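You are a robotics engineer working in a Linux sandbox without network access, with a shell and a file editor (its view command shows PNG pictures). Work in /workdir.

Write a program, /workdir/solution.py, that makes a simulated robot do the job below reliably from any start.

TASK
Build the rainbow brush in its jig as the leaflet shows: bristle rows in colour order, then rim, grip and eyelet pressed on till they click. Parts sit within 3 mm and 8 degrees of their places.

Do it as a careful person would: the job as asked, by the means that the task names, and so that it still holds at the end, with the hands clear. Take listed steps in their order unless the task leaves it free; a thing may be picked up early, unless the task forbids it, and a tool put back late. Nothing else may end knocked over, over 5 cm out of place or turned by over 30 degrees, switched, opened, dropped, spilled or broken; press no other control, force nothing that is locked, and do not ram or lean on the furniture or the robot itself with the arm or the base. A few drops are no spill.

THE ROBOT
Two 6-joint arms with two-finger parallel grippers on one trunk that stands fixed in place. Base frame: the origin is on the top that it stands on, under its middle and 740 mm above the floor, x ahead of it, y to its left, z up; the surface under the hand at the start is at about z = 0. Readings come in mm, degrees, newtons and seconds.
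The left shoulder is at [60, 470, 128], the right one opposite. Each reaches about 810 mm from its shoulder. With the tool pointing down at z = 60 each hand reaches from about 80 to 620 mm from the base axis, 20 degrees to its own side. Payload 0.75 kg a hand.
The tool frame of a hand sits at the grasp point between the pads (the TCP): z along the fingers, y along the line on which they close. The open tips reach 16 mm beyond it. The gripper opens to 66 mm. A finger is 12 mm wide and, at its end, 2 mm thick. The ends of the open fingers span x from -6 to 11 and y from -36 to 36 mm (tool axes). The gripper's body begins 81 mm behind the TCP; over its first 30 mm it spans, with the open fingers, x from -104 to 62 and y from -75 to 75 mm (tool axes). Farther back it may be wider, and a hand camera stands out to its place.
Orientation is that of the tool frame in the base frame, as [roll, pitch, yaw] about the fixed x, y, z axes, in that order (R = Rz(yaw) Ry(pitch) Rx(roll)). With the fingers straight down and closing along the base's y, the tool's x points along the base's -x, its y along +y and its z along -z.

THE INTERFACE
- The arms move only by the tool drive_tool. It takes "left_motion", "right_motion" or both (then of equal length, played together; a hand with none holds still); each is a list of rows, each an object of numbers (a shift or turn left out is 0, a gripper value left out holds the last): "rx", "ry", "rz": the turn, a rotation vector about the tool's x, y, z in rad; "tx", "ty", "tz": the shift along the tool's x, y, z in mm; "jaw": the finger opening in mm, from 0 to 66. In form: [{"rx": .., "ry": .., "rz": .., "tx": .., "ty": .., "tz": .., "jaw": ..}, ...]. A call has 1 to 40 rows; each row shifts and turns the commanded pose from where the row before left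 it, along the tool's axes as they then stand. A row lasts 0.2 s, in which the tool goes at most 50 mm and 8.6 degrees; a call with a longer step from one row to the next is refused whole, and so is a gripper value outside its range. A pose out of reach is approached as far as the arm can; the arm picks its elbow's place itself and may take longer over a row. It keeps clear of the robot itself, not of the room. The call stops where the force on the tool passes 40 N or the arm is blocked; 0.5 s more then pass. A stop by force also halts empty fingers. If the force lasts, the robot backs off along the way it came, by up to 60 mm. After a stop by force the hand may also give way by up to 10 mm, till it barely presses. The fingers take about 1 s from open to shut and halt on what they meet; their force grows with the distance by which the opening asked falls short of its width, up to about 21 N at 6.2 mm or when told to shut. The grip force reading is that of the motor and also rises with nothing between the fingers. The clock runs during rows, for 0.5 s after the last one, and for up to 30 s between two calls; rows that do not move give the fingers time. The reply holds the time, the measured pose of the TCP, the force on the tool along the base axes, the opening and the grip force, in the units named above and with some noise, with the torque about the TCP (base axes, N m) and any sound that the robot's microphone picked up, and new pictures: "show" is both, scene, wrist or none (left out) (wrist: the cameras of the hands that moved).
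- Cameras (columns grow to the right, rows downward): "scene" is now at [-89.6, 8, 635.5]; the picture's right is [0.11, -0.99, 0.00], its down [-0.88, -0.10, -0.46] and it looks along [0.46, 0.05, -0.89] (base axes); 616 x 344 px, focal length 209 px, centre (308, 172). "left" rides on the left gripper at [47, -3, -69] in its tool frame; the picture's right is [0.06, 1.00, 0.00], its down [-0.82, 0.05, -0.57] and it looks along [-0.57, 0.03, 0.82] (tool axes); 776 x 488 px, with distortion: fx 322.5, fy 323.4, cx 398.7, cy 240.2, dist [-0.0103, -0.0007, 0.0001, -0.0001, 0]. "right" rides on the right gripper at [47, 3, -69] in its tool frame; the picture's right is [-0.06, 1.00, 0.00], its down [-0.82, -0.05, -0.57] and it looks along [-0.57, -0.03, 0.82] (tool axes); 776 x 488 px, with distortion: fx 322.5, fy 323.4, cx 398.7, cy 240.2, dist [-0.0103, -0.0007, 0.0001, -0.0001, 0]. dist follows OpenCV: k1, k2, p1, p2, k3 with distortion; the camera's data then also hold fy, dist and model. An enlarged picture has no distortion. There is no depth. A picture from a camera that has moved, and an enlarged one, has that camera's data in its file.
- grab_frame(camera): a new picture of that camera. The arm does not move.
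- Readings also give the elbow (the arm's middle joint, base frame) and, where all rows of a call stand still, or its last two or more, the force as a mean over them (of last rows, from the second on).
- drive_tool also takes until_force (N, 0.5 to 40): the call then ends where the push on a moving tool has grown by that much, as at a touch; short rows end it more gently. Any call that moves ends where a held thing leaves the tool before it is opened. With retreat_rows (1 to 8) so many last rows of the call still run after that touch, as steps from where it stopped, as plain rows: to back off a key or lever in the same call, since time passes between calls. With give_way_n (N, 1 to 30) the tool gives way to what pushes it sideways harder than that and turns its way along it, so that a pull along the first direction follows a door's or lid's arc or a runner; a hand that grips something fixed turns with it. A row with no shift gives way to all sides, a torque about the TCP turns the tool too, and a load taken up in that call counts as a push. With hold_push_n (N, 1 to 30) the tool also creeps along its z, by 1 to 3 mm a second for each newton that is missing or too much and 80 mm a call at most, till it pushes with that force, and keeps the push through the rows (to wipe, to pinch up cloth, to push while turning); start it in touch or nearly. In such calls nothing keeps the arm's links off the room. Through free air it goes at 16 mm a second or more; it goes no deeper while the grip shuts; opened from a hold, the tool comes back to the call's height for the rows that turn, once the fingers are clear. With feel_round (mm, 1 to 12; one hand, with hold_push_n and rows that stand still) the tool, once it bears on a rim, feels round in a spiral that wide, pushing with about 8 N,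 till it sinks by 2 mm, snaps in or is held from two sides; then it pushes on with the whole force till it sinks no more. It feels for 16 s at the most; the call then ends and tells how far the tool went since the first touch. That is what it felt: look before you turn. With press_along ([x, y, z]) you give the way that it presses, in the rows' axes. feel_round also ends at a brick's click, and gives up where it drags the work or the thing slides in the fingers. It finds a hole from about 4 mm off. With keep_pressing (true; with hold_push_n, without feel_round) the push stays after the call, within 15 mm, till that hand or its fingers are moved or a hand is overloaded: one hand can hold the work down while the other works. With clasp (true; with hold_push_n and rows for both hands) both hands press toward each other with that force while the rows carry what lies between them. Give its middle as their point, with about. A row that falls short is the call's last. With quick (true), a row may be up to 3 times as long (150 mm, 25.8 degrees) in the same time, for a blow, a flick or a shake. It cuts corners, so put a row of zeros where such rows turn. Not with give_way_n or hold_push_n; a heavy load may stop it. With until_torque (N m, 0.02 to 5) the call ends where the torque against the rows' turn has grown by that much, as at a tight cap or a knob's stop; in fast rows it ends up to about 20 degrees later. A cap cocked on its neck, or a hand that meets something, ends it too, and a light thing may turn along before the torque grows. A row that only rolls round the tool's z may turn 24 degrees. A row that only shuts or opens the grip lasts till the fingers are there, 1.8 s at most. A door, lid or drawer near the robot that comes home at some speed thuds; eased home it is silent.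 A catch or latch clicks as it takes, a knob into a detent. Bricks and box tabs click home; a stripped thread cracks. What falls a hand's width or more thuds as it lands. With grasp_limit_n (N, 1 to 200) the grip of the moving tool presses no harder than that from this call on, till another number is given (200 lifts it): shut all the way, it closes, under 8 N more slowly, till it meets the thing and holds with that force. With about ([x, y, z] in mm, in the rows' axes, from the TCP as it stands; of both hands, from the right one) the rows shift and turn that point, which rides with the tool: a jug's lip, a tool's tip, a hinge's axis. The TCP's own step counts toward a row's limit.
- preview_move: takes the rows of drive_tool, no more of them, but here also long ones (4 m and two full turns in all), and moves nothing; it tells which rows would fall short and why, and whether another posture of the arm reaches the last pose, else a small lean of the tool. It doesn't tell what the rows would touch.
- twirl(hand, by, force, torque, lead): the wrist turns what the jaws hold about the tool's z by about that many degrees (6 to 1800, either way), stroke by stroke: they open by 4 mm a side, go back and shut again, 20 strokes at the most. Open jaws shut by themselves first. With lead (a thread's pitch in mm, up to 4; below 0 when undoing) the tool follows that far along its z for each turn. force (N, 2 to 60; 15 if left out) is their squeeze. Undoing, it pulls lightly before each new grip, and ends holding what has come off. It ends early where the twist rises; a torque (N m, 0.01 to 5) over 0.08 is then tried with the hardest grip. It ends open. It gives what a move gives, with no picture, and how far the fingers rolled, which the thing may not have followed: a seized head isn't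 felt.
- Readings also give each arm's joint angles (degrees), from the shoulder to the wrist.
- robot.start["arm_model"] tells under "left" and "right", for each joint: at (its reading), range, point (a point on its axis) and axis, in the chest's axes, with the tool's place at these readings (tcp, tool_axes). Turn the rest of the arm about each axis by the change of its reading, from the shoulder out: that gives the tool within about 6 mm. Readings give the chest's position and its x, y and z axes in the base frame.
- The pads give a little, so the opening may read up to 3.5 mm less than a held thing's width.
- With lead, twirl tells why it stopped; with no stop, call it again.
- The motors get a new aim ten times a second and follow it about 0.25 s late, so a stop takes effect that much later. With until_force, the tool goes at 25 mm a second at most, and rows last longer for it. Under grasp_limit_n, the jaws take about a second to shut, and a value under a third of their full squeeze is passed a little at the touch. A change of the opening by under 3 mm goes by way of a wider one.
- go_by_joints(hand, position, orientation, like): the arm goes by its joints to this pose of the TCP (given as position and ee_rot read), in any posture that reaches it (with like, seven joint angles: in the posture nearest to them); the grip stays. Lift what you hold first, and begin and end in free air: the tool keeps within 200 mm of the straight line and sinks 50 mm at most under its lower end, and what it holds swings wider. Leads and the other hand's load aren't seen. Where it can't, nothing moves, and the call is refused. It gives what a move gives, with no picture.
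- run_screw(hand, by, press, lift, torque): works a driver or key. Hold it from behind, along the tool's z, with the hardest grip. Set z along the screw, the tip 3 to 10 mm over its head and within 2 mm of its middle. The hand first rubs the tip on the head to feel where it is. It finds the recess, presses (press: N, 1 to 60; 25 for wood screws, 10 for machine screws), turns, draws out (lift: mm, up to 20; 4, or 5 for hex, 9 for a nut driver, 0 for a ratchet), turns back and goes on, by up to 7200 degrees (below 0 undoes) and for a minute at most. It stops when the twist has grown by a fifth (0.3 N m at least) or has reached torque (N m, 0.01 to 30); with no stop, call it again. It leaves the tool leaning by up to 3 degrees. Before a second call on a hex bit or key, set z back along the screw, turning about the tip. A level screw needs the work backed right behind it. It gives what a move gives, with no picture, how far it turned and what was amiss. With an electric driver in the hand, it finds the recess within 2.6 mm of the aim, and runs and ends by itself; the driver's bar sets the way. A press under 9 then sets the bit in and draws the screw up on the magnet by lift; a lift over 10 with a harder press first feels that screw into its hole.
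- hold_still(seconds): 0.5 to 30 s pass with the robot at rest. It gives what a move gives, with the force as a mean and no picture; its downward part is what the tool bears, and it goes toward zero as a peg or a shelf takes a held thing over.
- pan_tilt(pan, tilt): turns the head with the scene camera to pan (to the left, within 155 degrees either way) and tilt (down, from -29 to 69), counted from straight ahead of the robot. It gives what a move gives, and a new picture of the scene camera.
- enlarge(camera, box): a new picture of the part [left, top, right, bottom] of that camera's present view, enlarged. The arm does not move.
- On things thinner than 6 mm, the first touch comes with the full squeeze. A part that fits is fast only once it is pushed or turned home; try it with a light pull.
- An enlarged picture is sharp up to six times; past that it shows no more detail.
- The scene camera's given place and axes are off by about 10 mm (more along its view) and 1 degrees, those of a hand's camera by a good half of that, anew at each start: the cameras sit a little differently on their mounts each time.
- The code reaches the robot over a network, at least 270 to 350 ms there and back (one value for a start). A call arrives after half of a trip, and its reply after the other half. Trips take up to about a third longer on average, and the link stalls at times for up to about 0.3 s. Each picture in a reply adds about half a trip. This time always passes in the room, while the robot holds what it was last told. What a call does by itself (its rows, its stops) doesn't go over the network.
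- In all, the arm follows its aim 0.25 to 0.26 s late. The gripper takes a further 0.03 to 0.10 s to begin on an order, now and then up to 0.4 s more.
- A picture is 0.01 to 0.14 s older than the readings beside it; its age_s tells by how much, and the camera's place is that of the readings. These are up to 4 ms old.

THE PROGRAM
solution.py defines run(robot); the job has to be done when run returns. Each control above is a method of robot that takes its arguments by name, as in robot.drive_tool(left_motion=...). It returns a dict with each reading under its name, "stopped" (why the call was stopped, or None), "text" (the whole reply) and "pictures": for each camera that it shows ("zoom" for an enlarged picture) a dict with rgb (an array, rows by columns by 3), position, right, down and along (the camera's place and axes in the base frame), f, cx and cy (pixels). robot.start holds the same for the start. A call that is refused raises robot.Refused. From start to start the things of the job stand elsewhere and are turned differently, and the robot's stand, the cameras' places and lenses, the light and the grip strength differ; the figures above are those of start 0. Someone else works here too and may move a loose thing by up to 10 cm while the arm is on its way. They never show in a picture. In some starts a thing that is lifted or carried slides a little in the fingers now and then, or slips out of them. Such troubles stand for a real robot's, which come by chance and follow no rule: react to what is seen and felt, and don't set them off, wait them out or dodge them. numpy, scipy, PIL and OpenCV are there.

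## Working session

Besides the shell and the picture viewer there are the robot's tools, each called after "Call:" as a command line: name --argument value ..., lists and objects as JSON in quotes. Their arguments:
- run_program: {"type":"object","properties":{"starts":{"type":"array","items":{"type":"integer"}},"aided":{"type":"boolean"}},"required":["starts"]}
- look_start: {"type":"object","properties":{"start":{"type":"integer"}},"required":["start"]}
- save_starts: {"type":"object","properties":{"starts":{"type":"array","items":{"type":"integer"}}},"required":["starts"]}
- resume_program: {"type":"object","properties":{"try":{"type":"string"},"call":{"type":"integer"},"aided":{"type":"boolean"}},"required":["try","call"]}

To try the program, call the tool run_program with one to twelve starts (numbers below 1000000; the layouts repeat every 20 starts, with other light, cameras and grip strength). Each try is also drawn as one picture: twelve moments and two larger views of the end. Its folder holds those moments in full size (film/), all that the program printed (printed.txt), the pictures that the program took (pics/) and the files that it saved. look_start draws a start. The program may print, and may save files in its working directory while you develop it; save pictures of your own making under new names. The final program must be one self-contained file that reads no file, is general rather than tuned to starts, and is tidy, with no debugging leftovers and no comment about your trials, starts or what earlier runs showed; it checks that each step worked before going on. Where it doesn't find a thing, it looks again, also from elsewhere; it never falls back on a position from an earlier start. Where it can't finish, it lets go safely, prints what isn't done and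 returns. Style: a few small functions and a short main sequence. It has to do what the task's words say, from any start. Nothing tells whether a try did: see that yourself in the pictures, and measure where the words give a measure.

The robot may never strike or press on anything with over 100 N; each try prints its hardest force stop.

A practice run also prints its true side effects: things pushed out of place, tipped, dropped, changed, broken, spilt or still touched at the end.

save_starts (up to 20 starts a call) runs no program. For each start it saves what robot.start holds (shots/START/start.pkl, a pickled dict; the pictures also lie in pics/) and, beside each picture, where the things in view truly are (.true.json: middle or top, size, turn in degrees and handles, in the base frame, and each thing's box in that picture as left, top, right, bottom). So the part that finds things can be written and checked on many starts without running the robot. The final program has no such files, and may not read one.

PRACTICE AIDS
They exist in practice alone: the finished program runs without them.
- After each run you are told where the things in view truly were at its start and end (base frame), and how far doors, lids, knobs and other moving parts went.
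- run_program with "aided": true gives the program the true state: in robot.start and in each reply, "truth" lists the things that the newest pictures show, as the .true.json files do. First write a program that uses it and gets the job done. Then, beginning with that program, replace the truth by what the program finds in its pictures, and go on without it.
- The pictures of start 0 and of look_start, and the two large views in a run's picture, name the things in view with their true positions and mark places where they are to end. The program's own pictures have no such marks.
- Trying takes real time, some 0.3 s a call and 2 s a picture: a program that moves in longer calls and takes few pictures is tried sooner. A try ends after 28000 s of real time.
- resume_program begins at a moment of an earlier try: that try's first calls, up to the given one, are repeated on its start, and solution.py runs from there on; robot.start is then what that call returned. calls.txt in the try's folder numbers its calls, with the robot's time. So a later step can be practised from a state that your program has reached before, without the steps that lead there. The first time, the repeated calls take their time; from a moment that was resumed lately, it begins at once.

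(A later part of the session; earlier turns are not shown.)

View /workdir/v/scene0.png

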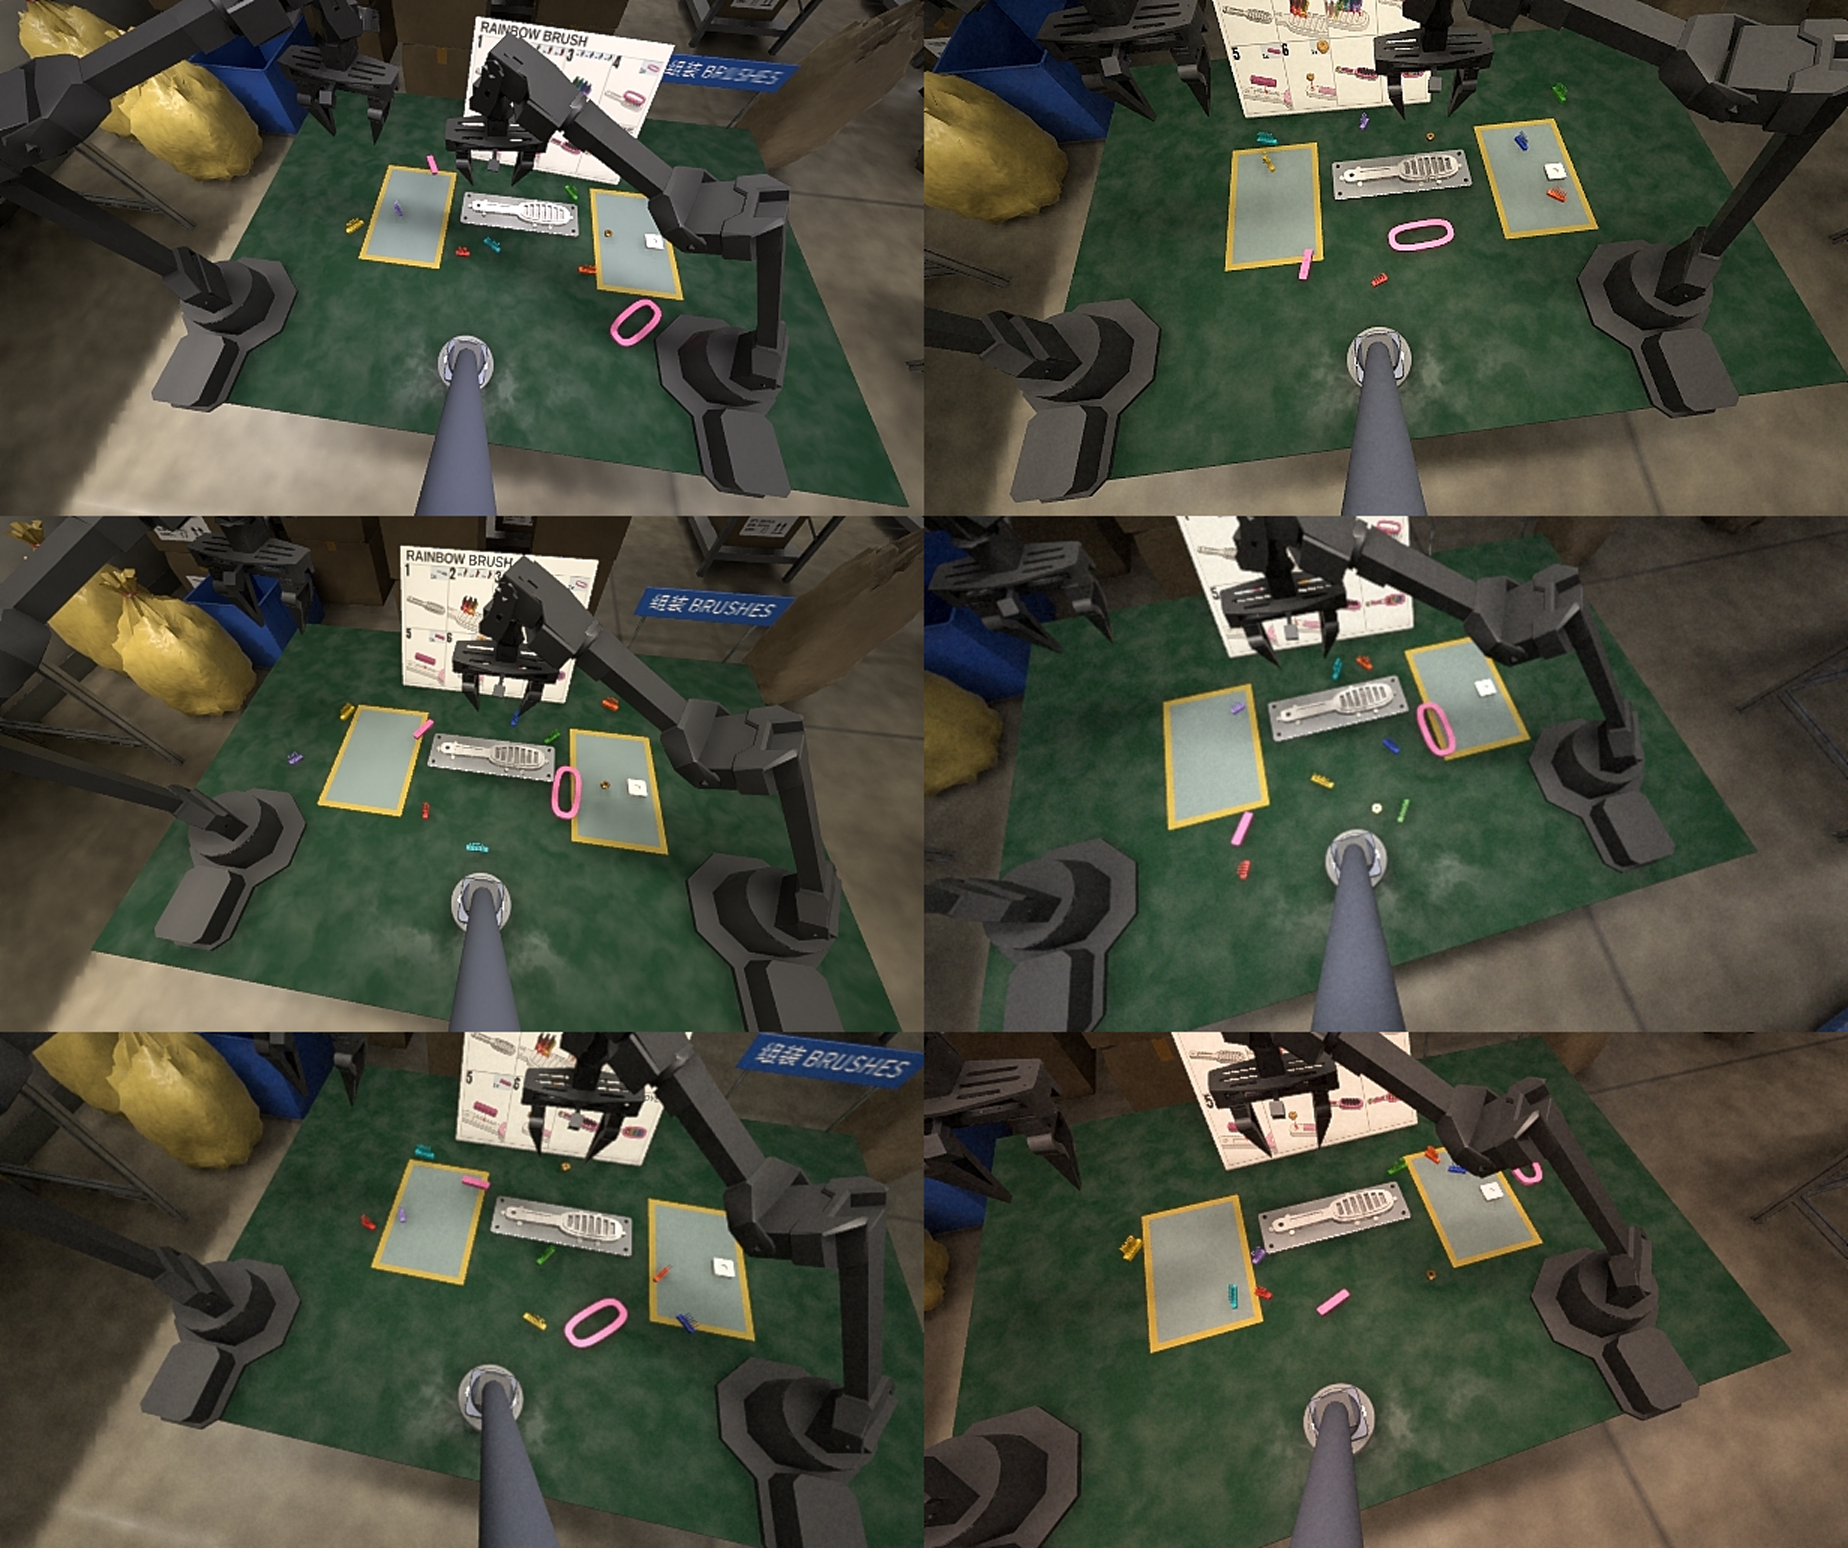

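View /workdir/v/scene1.png

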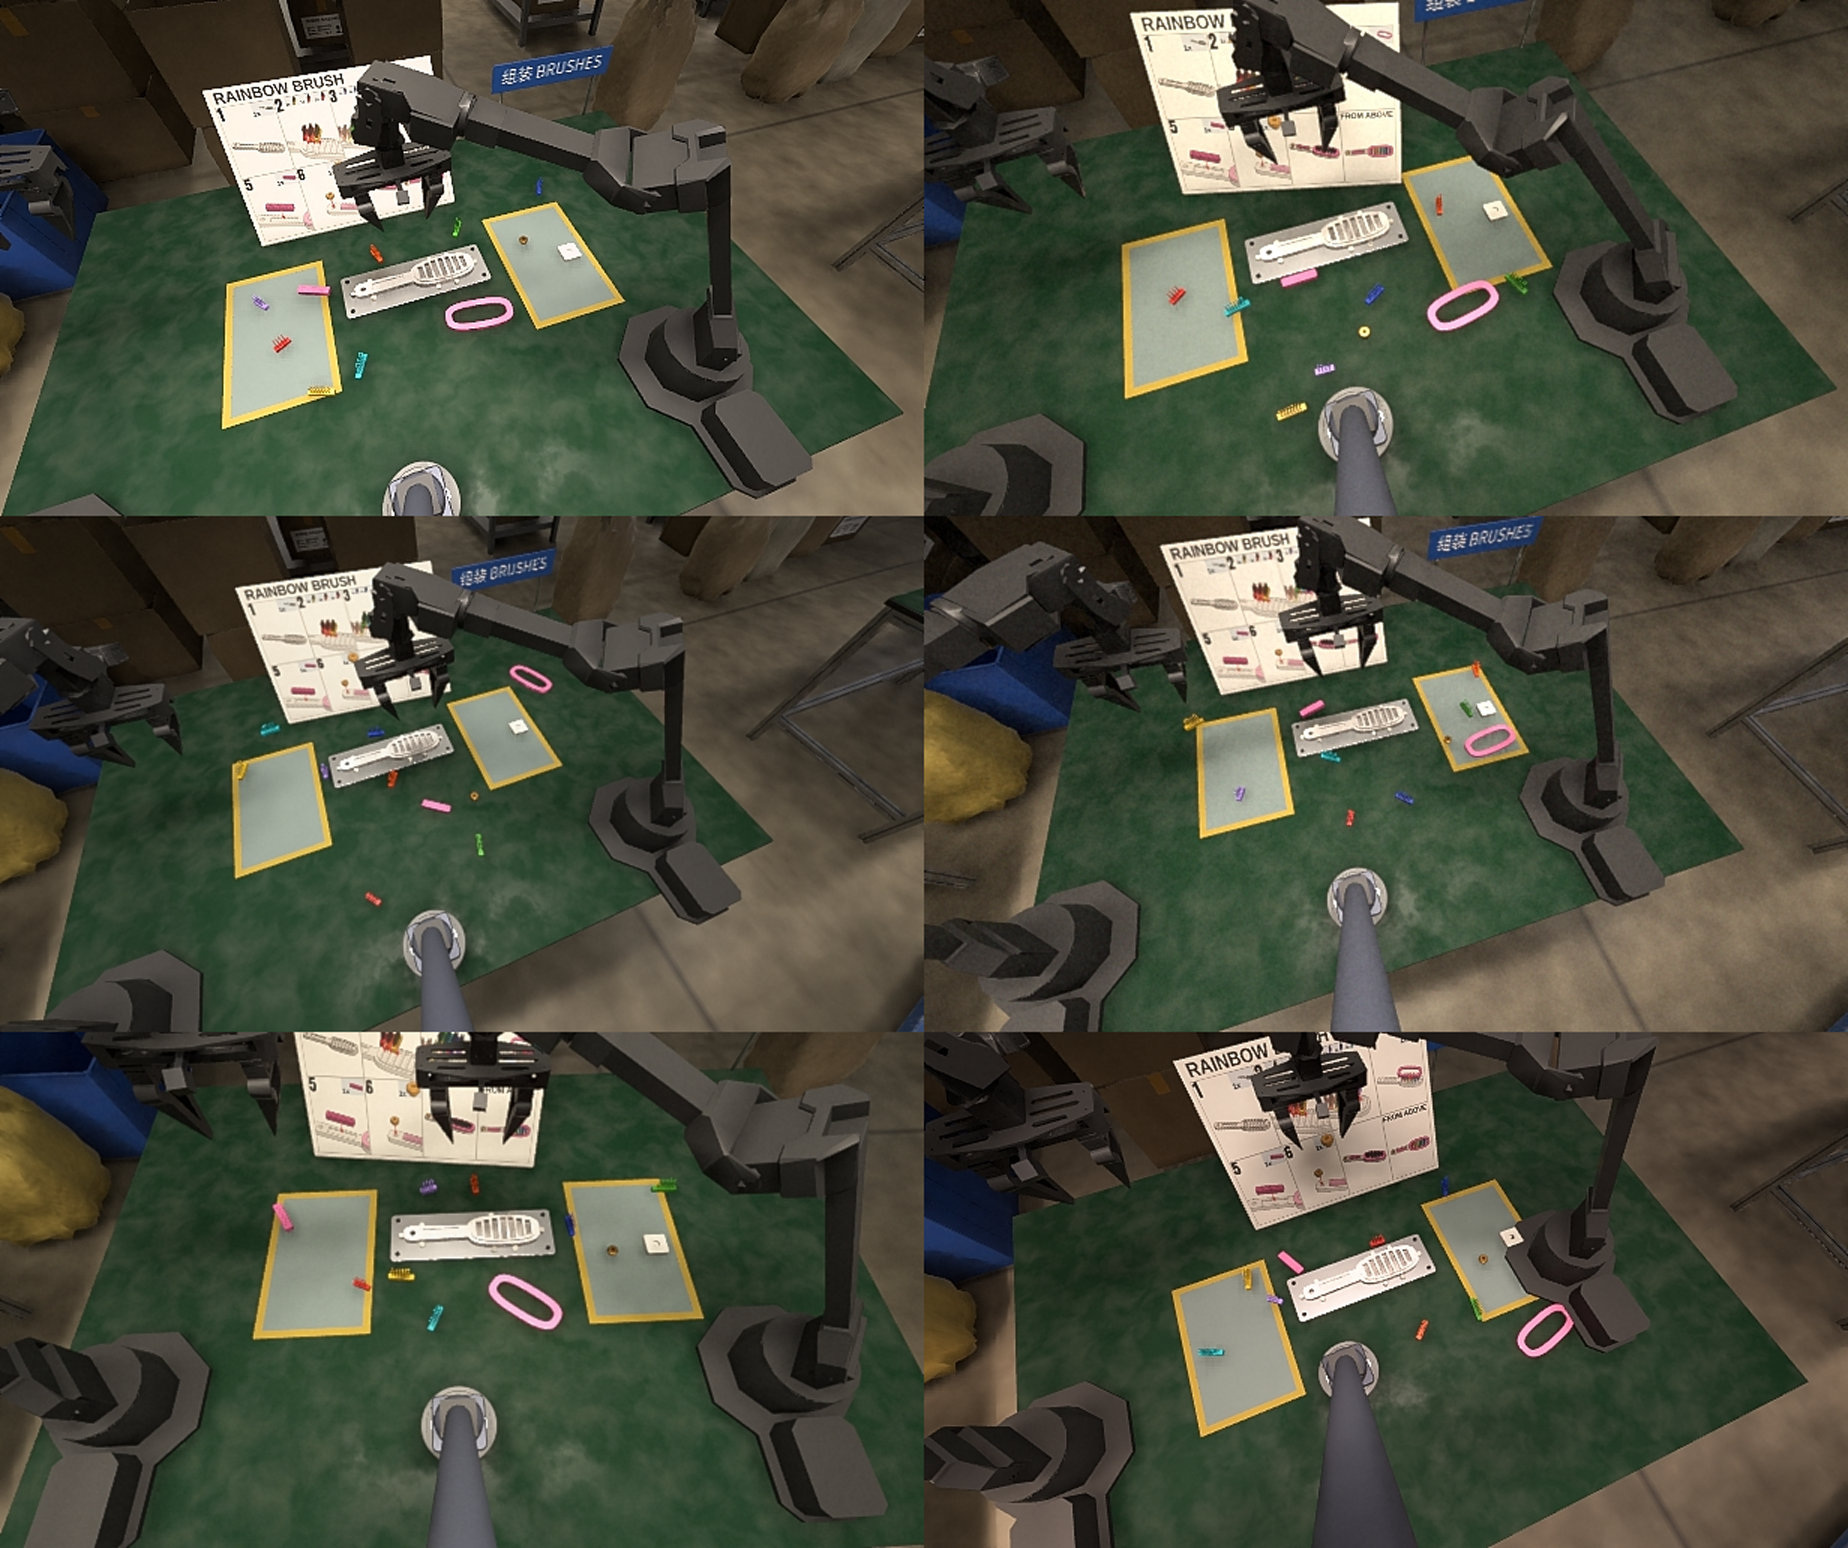

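View /workdir/v/scene2.png

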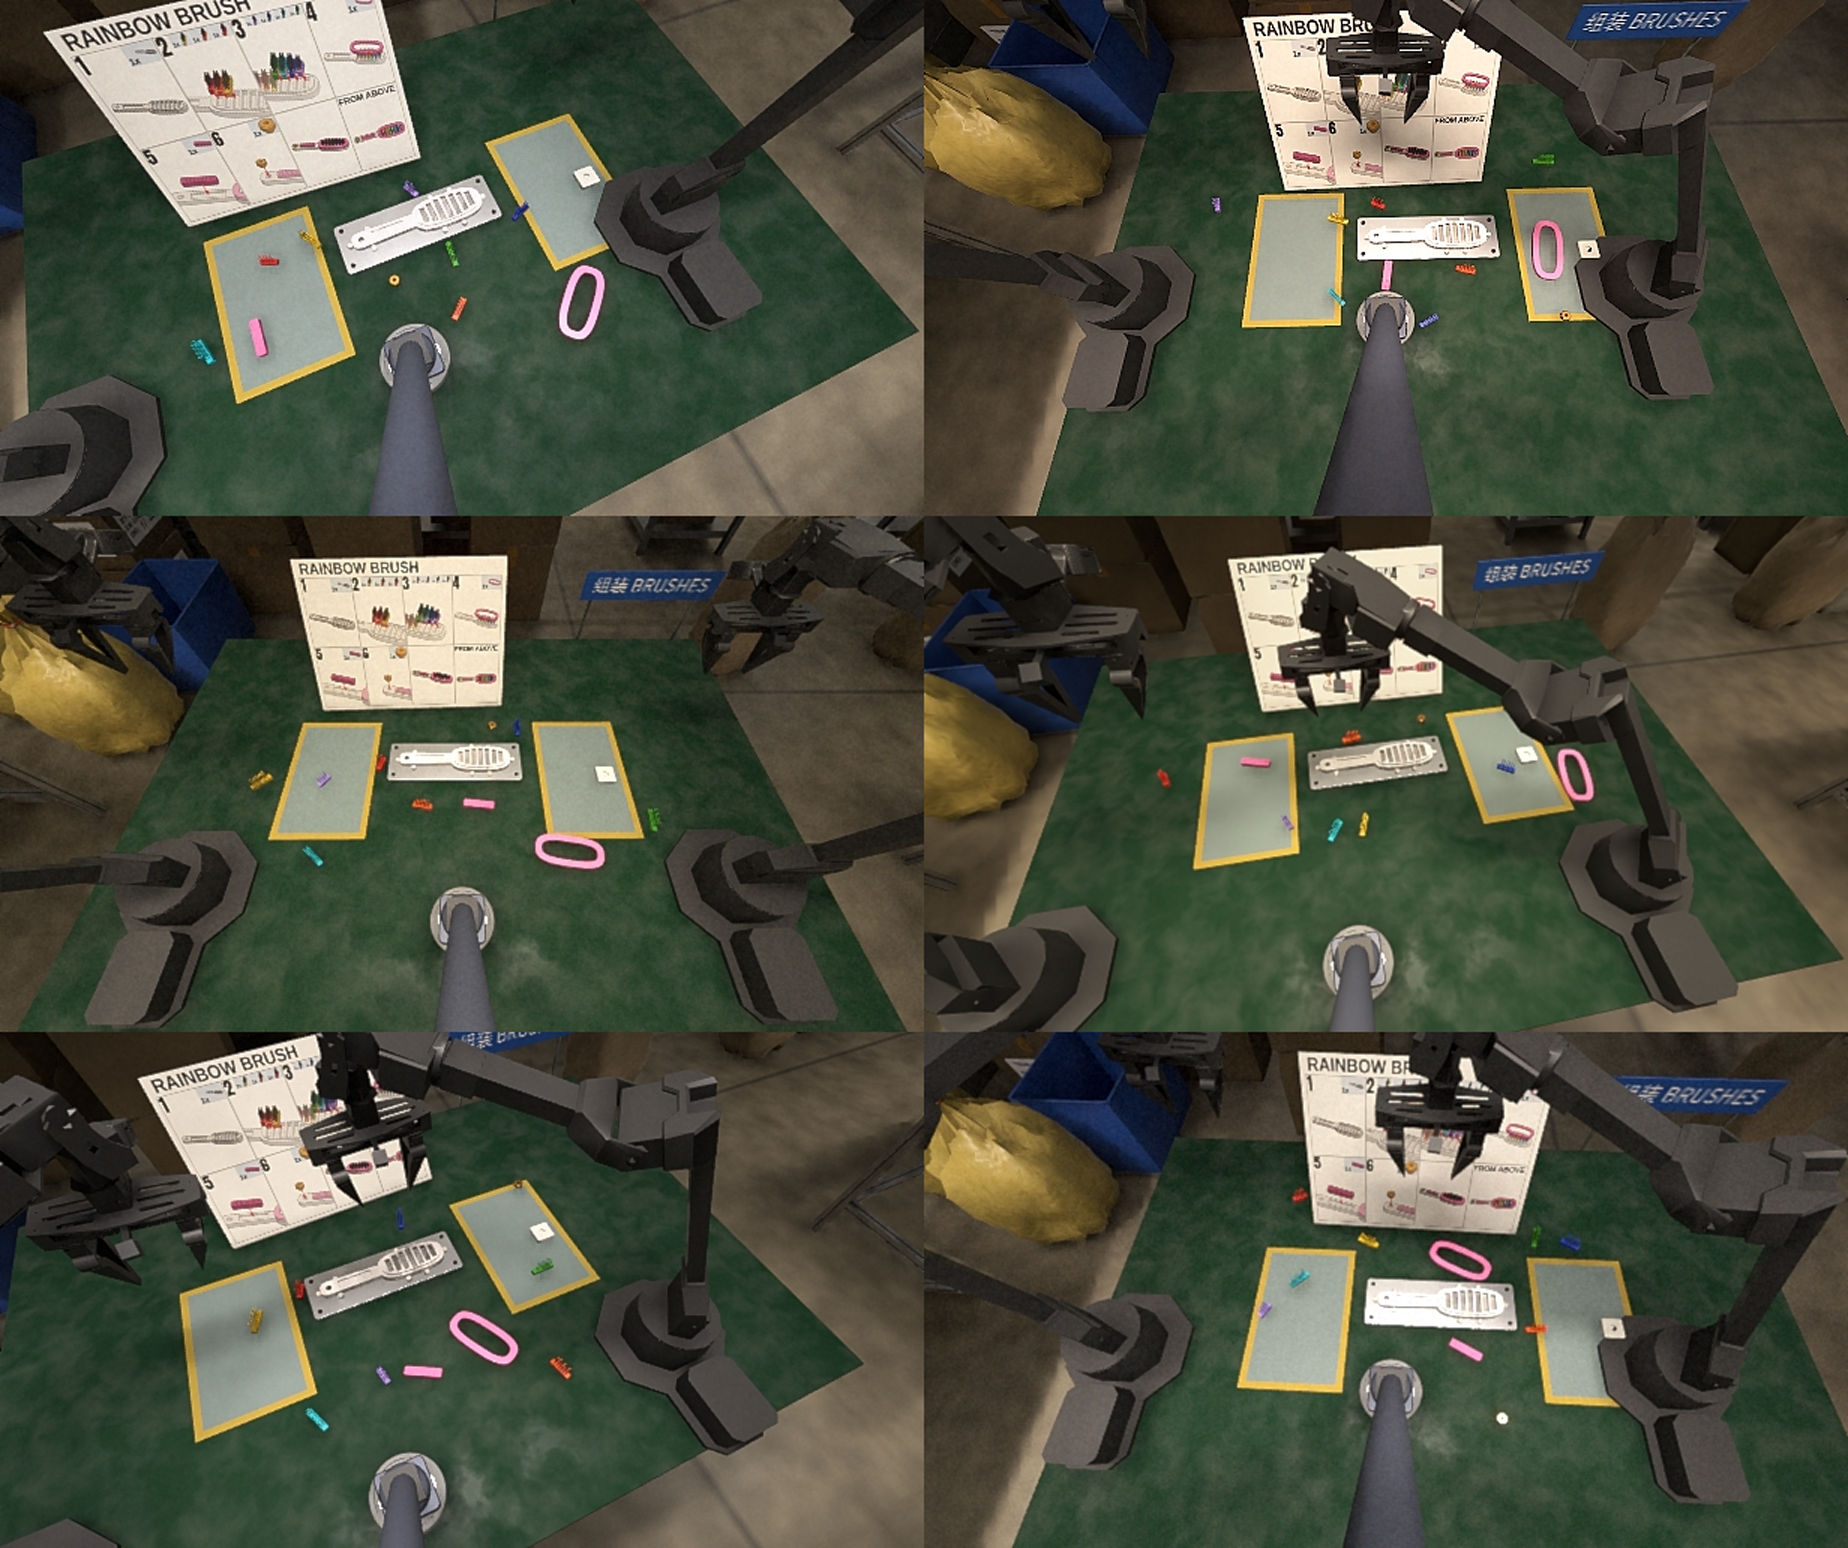

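```bash
cd /workdir; cat > solution.py <<'EOF'
import numpy as np, os
def proj(p, P):
    d=np.array(P)-p['position']
    z=d@p['along']
    return np.array([p['cx']+p['f']*(d@p['right'])/z, p['cy']+p['f']*(d@p['down'])/z])
def run(robot):
    print(os.getcwd(), os.listdir('.'))
    print(robot.start.keys())
    print(robot.start.get('truth'))
    r=robot.pan_tilt(pan=8,tilt=48)
    print(r['text'])
    p=r['pictures']['scene']
    T={t['name']:t for t in r['truth']} if isinstance(r['truth'],list) else {t['name']:t for t in r['truth']['things']}
    b=T['leaflet']['box']
    print(b)
    w=(b[2]-b[0]); h=b[3]-b[1]
    z=robot.enlarge(camera='scene',box=[int(v) for v in b])
    print(z['text'], {k:(v if k!='rgb' else v.shape) for k,v in z['pictures']['zoom'].items()})
    for i in range(2):
        for j in range(2):
            robot.enlarge(camera='scene',box=[int(b[0]+i*w/2),int(b[1]+j*h/2),int(b[0]+(i+1)*w/2),int(b[1]+(j+1)*h/2)])
    for n,t in T.items():
        if n=='leaflet': continue
        c=proj(p,t['centre'])
        s=50 if n=='brush body' else 30
        try:
            robot.enlarge(camera='scene',box=[int(c[0]-s),int(c[1]-s*.6),int(c[0]+s),int(c[1]+s*.6)])
            print(n)
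        except robot.Refused as e: print(n,e)
EOF
```

```text
(no output)
```

Call:
run_program --starts '[12]' --aided true

```text
start 12: the program crashed; ended at 2 s after 1 calls; force stops 0; side effects: none; picture: runs/003_start12/film.png
truly, at the start (base frame, mm): red bristle row middle [249.0, 169.0, 14.0], turned -22.0 degrees; orange bristle row middle [50.0, -90.0, 14.0], turned -137.0 degrees; yellow bristle row middle [261.0, 96.0, 14.0], turned -55.0 degrees; green bristle row middle [142.0, -116.0, 14.0], turned 85.0 degrees; teal bristle row middle [142.0, 293.0, 14.0], turned 108.0 degrees; blue bristle row middle [168.0, -258.0, 14.0], turned 22.0 degrees; purple bristle row middle [284.0, -96.0, 14.0], turned 116.0 degrees; brush rim middle [-16.0, -276.0, 5.0], turned 135.0 degrees; handle grip middle [131.0, 213.0, 6.0], turned 0.0 degrees; hanging eyelet middle [134.0, -12.0, 7.0], turned -43.0 degrees; eyelet stand middle [185.0, -400.0, 5.0], turned -90.0 degrees; leaflet middle [453.0, 67.0, 133.0], turned -93.0 degrees; brush body middle [220.0, -86.0, 16.0], turned -90.0 degrees
truly, at the end (base frame, mm): red bristle row middle [249.0, 169.0, 14.0], turned -22.0 degrees; yellow bristle row middle [261.0, 96.0, 14.0], turned -55.0 degrees; green bristle row middle [142.0, -116.0, 14.0], turned 85.0 degrees; teal bristle row middle [142.0, 293.0, 14.0], turned 108.0 degrees; blue bristle row middle [168.0, -258.0, 14.0], turned 22.0 degrees; purple bristle row middle [284.0, -96.0, 14.0], turned 116.0 degrees; handle grip middle [131.0, 213.0, 6.0], turned 0.0 degrees; hanging eyelet middle [134.0, -12.0, 7.0], turned -43.0 degrees; eyelet stand middle [185.0, -400.0, 5.0], turned -90.0 degrees; leaflet middle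 [453.0, 67.0, 133.0], turned -93.0 degrees; brush body middle [220.0, -86.0, 16.0], turned -90.0 degrees
aw': -55.0, 'tilt': 0, 'foot_top_z': [0.0, 28.0]}, {'name': 'green bristle row', 'centre': [142.0, -116.0, 14.0], 'size': [9.0, 44.0, 28.0], 'yaw': 85.0, 'tilt': 0, 'foot_top_z': [0.0, 28.0]}, {'name': 'teal bristle row', 'centre': [142.0, 293.0, 14.0], 'size': [9.0, 42.0, 28.0], 'yaw': 108.0, 'tilt': 0, 'foot_top_z': [0.0, 28.0]}, {'name': 'blue bristle row', 'centre': [168.0, -258.0, 14.0], 'size': [9.0, 37.0, 28.0], 'yaw': 22.0, 'tilt': 0, 'foot_top_z': [0.0, 28.0]}, {'name': 'purple bristle row', 'centre': [284.0, -96.0, 14.0], 'size': [9.0, 29.0, 28.0], 'yaw': 116.0, 'tilt': 0, 'foot_top_z': [0.0, 28.0]}, {'name': 'brush rim', 'centre': [-16.0, -276.0, 5.0], 'size': [124.0, 58.0, 9.0], 'yaw': 135.0, 'tilt': 0, 'foot_top_z': [0.0, 9.0]}, {'name': 'handle grip', 'centre': [131.0, 213.0, 6.0], 'size': [60.0, 15.0, 11.0], 'yaw': 0.0, 'tilt': 0, 'foot_top_z': [0.0, 11.0]}, {'name': 'hanging eyelet', 'centre': [134.0, -12.0, 7.0], 'size': [18.0, 18.0, 14.0], 'yaw': -43.0, 'tilt': 0, 'foot_top_z': [0.0, 14.0]}, {'name': 'eyelet stand', 'centre': [185.0, -400.0, 5.0], 'size': [36.0, 36.0, 10.0], 'yaw': -90.0, 'tilt': 0, 'foot_top_z': [0.0, 10.0]}, {'name': 'leaflet', 'centre': [453.0, 67.0, 133.0], 'size': [420.0, 193.0, 265.0], 'yaw': -93.0, 'tilt': 0, 'foot_top_z': [0.0, 265.0]}, {'name': 'brush body', 'centre': [220.0, -86.0, 16.0], 'size': [232.0, 58.0, 16.0], 'yaw': -90.0, 'tilt': 0, 'foot_top_z': [8.0, 24.0]}]
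time_s: 1.6
left_position: [376.5, 378.1, 265.8]
left_ee_rot: [179.7, -1.1, -180.0]
left_force: [-0.6, -0.7, -0.3]
left_wrist_torque: [0.04, -0.13, 0.0]
left_opening: 66.0
left_gripper_force: 0.1
left_joint angles: [16.2, -4.6, 0.0, 88.1, 0.0, 97.6, 16.1]
left_elbow: [94.2, 460.0, 432.0]
right_position: [394.9, -470.0, 202.4]
right_ee_rot: [-179.9, -1.1, -179.6]
right_force: [-0.1, -0.3, 0.4]
right_wrist_torque: [0.01, 0.03, 0.01]
right_opening: 66.0
right_gripper_force: 0.1
right_joint angles: [0.1, -3.7, 0.0, 99.3, -0.1, 85.6, -0.4]
right_elbow: [100.1, -470.0, 431.1]
chest position: [-0.1, -0.0, 127.8]
chest axes: [[1.0, 0.0, 0.0], [0.0, 1.0, 0.0], [0.0, 0.0, 1.0]]
head pan, tilt: [8.0, 48.1]
Traceback (most recent call last):
  File "solution.py", line 14, in run
    b=T['leaflet']['box']
      ~~~~~~~~~~~~^^^^^^^
KeyError: 'box'
```

```bash
cd /workdir; cat > solution.py <<'EOF'
import numpy as np, os
def proj(p, P):
    d=np.array(P)-p['position']
    z=d@p['along']
    return np.array([p['cx']+p['f']*(d@p['right'])/z, p['cy']+p['f']*(d@p['down'])/z])
def run(robot):
    T={t['name']:t for t in robot.start['truth']}
    r=robot.pan_tilt(pan=8,tilt=48)
    p=r['pictures']['scene']
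    c=np.array(T['leaflet']['centre'])
    pts=np.array([proj(p,c+np.array([x,y,z])) for x,z in ((-96,-133),(40,133)) for y in (-215,215)])
    b=[*pts.min(0),*pts.max(0)]
    print(b)
    w=(b[2]-b[0]); h=b[3]-b[1]
    z=robot.enlarge(camera='scene',box=[int(v) for v in b])
    print(z['text'][-300:], {k:(v if k!='rgb' else v.shape) for k,v in z['pictures']['zoom'].items()})
    for i in range(2):
        for j in range(2):
            robot.enlarge(camera='scene',box=[int(b[0]+i*w/2),int(b[1]+j*h/2),int(b[0]+(i+1)*w/2),int(b[1]+(j+1)*h/2)])
    r=robot.pan_tilt(pan=-10,tilt=66)
    p=r['pictures']['scene']
    for n,t in T.items():
        if n=='leaflet': continue
        c=proj(p,t['centre'])
        s=60 if n=='brush body' else 30
        try:
            z=robot.enlarge(camera='scene',box=[int(c[0]-s),int(c[1]-s*.6),int(c[0]+s),int(c[1]+s*.6)])
            print(n, z['pictures']['zoom']['rgb'].shape, z['time_s'] if 'time_s' in z else z.keys())
        except robot.Refused as e: print(n,e)
EOF
```

```text
(no output)
```

Call:
run_program --starts '[12]' --aided true

```text
start 12: the program ran to its end; ended at 12 s after 19 calls; force stops 0; side effects: none; picture: runs/004_start12/film.png
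truly, at the start (base frame, mm): red bristle row middle [249.0, 169.0, 14.0], turned -22.0 degrees; orange bristle row middle [50.0, -90.0, 14.0], turned -137.0 degrees; yellow bristle row middle [261.0, 96.0, 14.0], turned -55.0 degrees; green bristle row middle [142.0, -116.0, 14.0], turned 85.0 degrees; teal bristle row middle [142.0, 293.0, 14.0], turned 108.0 degrees; blue bristle row middle [168.0, -258.0, 14.0], turned 22.0 degrees; purple bristle row middle [284.0, -96.0, 14.0], turned 116.0 degrees; brush rim middle [-16.0, -276.0, 5.0], turned 135.0 degrees; handle grip middle [131.0, 213.0, 6.0], turned 0.0 degrees; hanging eyelet middle [134.0, -12.0, 7.0], turned -43.0 degrees; eyelet stand middle [185.0, -400.0, 5.0], turned -90.0 degrees; leaflet middle [453.0, 67.0, 133.0], turned -93.0 degrees; brush body middle [220.0, -86.0, 16.0], turned -90.0 degrees
truly, at the end (base frame, mm): red bristle row middle [249.0, 169.0, 14.0], turned -22.0 degrees; orange bristle row middle [50.0, -90.0, 14.0], turned -137.0 degrees; yellow bristle row middle [261.0, 96.0, 14.0], turned -55.0 degrees; green bristle row middle [142.0, -116.0, 14.0], turned 85.0 degrees; teal bristle row middle [142.0, 293.0, 14.0], turned 108.0 degrees; blue bristle row middle [168.0, -258.0, 14.0], turned 22.0 degrees; purple bristle row middle [284.0, -96.0, 14.0], turned 116.0 degrees; brush rim middle [-16.0, -276.0, 5.0], turned 135.0 degrees; handle grip middle [131.0, 213.0, 6.0], turned 0.0 degrees; hanging eyelet middle [134.0, -12.0, 7.0], turned -43.0 degrees; eyelet stand middle [185.0, -400.0, 5.0], turned -90.0 degrees; leaflet middle [453.0, 67.0, 133.0], turned -93.0 degrees; brush body middle [220.0, -86.0, 16.0], turned -90.0 degrees
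[np.float64(235.50348770025232), np.float64(101.38991486405071), np.float64(404.6236089538451), np.float64(220.36794868566272)]
2.89 times; it has an f, cx and cy of its own {'position': array([-72. ,  12.3, 655.6]), 'right': array([ 0.1387, -0.9903,  0.    ]), 'down': array([-0.7368, -0.1032, -0.6682]), 'along': array([ 0.6617,  0.0927, -0.744 ]), 'f': 764.5, 'cx': 274.8, 'cy': 205.2, 'age_s': 0.025, 'rgb': (344, 616, 3)}
red bristle row (344, 616, 3) dict_keys(['stopped', 'text', '9.55 times; it has an f, cx and cy of its own', 'truth', 'pictures'])
orange bristle row (344, 616, 3) dict_keys(['stopped', 'text', '9.55 times; it has an f, cx and cy of its own', 'truth', 'pictures'])
yellow bristle row (344, 616, 3) dict_keys(['stopped', 'text', '9.55 times; it has an f, cx and cy of its own', 'truth', 'pictures'])
green bristle row (344, 616, 3) dict_keys(['stopped', 'text', '9.55 times; it has an f, cx and cy of its own', 'truth', 'pictures'])
teal bristle row (344, 616, 3) dict_keys(['stopped', 'text', '9.55 times; it has an f, cx and cy of its own', 'truth', 'pictures'])
blue bristle row (344, 616, 3) dict_keys(['stopped', 'text', '9.55 times; it has an f, cx and cy of its own', 'truth', 'pictures'])
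purple bristle row (344, 616, 3) dict_keys(['stopped', 'text', '9.55 times; it has an f, cx and cy of its own', 'truth', 'pictures'])
brush rim (344, 616, 3) dict_keys(['stopped', 'text', '9.55 times; it has an f, cx and cy of its own', 'truth', 'pictures'])
handle grip (344, 616, 3) dict_keys(['stopped', 'text', '9.55 times; it has an f, cx and cy of its own', 'truth', 'pictures'])
hanging eyelet (344, 616, 3) dict_keys(['stopped', 'text', '9.55 times; it has an f, cx and cy of its own', 'truth', 'pictures'])
eyelet stand (344, 616, 3) dict_keys(['stopped', 'text', '9.55 times; it has an f, cx and cy of its own', 'truth', 'pictures'])
brush body (344, 616, 3) dict_keys(['stopped', 'text', '4.78 times; it has an f, cx and cy of its own', 'truth', 'pictures'])
```

```bash
cd /workdir; ls runs/004_start12 runs/004_start12/pics; cat runs/004_start12/calls.txt | head -30; cat > mont.py <<'EOF'
import sys,cv2,numpy as np
def mont(ims,cols,out,scale=1.0):
    ims=[cv2.imread(i) if isinstance(i,str) else i for i in ims]
    h=max(i.shape[0] for i in ims); w=max(i.shape[1] for i in ims)
    ims=[cv2.copyMakeBorder(i,0,h-i.shape[0],0,w-i.shape[1],cv2.BORDER_CONSTANT) for i in ims]
    while len(ims)%cols: ims.append(ims[0]*0)
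    im=np.vstack([np.hstack(ims[i:i+cols]) for i in range(0,len(ims),cols)])
    if scale!=1: im=cv2.resize(im,None,fx=scale,fy=scale,interpolation=cv2.INTER_AREA if scale<1 else cv2.INTER_CUBIC)
    cv2.imwrite(out,im)
if __name__=='__main__':
    mont(sys.argv[4:],int(sys.argv[2]),sys.argv[1],float(sys.argv[3]))
EOF
P=runs/004_start12/pics; python3 mont.py v/a.png 2 1.3 $P/003_zoom.png $P/005_zoom.png $P/004_zoom.png $P/006_zoom.png;  python3 mont.py v/b.png 3 0.9 $P/00[89]_zoom.png $P/01*_zoom.png
```

```text
runs/004_start12:
calls.txt
film
film.png
pics
printed.txt
solution.py

runs/004_start12/pics:
000_left.json
000_left.png
000_right.json
000_right.png
000_scene.json
000_scene.png
001_scene.json
001_scene.png
002_zoom.json
002_zoom.png
003_zoom.json
003_zoom.png
004_zoom.json
004_zoom.png
005_zoom.json
005_zoom.png
006_zoom.json
006_zoom.png
007_scene.json
007_scene.png
008_zoom.json
008_zoom.png
009_zoom.json
009_zoom.png
010_zoom.json
010_zoom.png
011_zoom.json
011_zoom.png
012_zoom.json
012_zoom.png
013_zoom.json
013_zoom.png
014_zoom.json
014_zoom.png
015_zoom.json
015_zoom.png
016_zoom.json
016_zoom.png
017_zoom.json
017_zoom.png
019_zoom.json
019_zoom.png
020_zoom.json
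020_zoom.png
1 1.6 s pan_tilt
2 2.1 s enlarge
3 2.6 s enlarge
4 3.2 s enlarge
5 3.7 s enlarge
6 4.2 s enlarge
7 5.9 s pan_tilt
8 6.4 s enlarge
9 7.0 s enlarge
10 7.5 s enlarge
11 8.0 s enlarge
12 8.5 s enlarge
13 9.1 s enlarge
14 9.6 s enlarge
15 10.2 s enlarge
16 10.6 s enlarge
17 11.1 s enlarge
18 11.6 s enlarge
19 12.1 s enlarge
```

View /workdir/v/a.png

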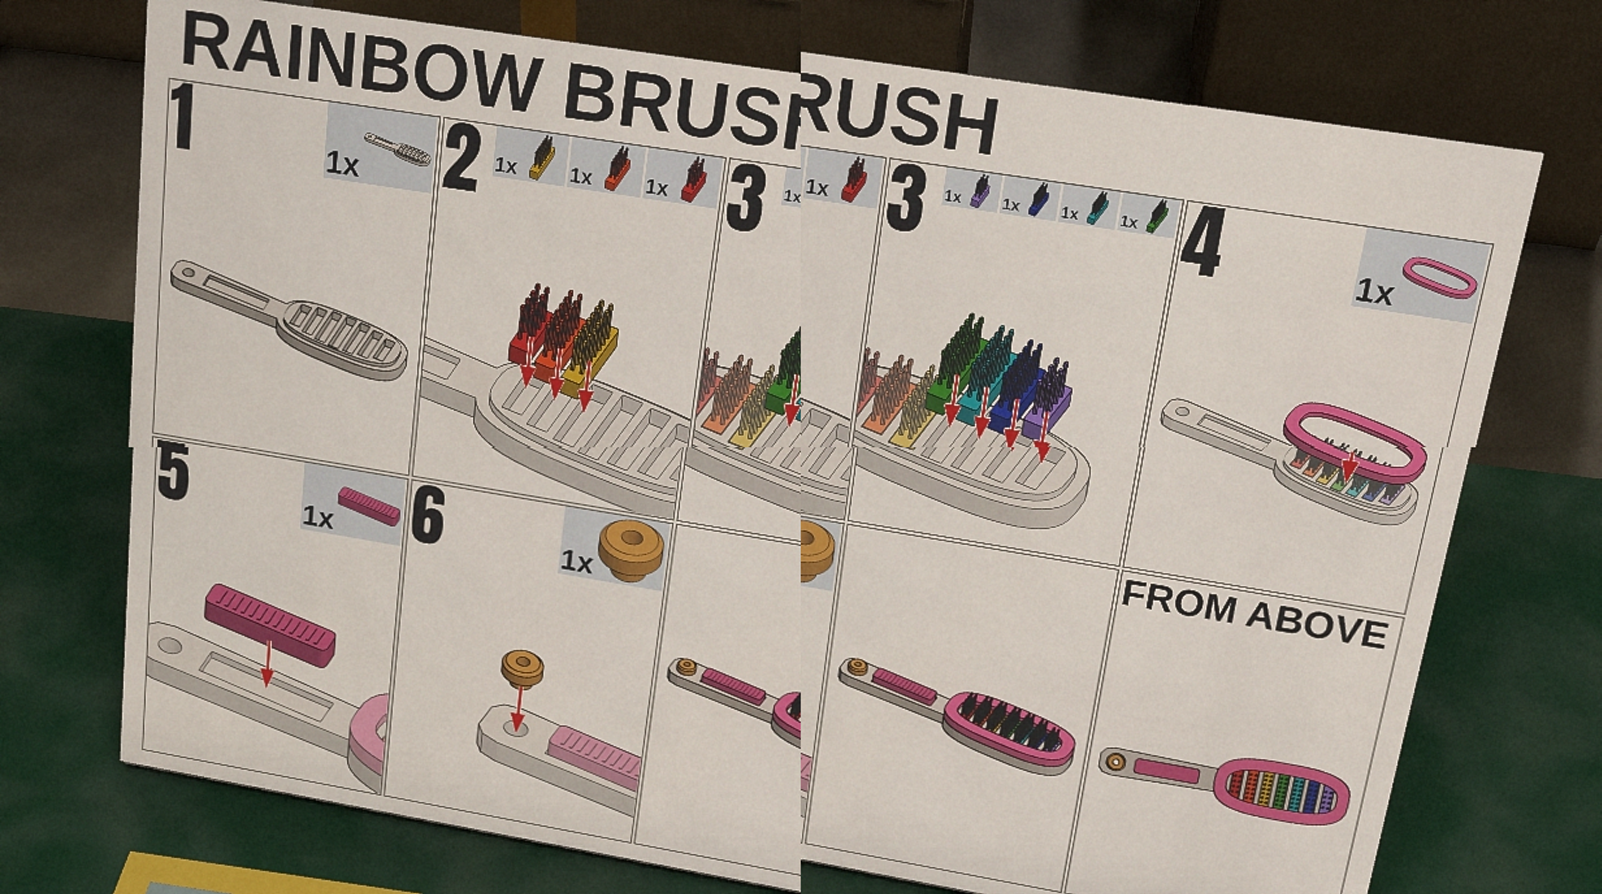

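View /workdir/v/b.png

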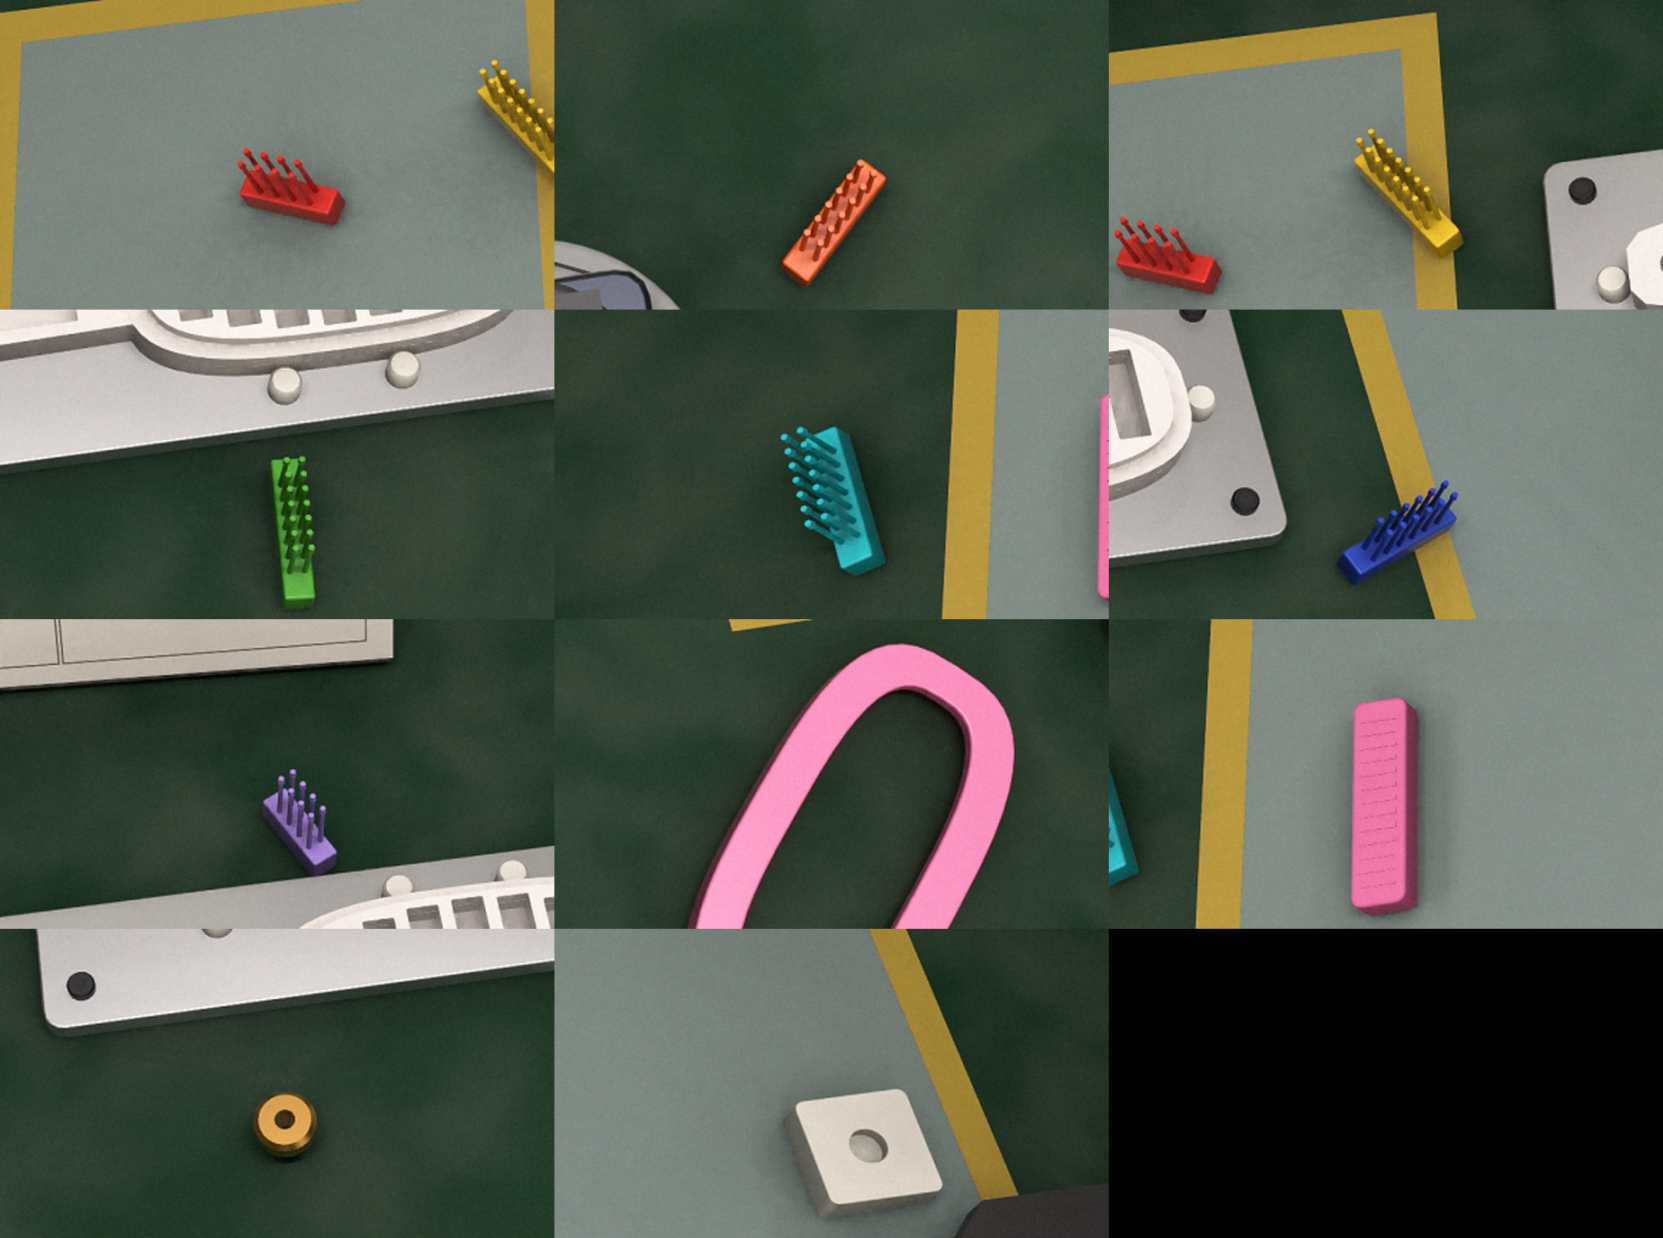

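```bash
cd /workdir; python3 mont.py v/a.png 1 2.5 runs/004_start12/pics/020_zoom.png; ls runs/004_start12/film; cat runs/004_start12/pics/020_zoom.json
```

```text
00_0s.png
01_0s.png
02_2s.png
03_2s.png
04_2s.png
05_6s.png
06_6s.png
07_11s.png
08_11s.png
09_11s.png
10_12s.png
11_12s.png
{"position": [-95.5, -11.3, 631.1], "right": [-0.1727, -0.985, 0.0], "down": [-0.9005, 0.1578, -0.4053], "along": [0.3992, -0.07, -0.9142], "f": 1263.6, "cx": 274.6, "cy": 258.0, "age_s": 0.051}
```

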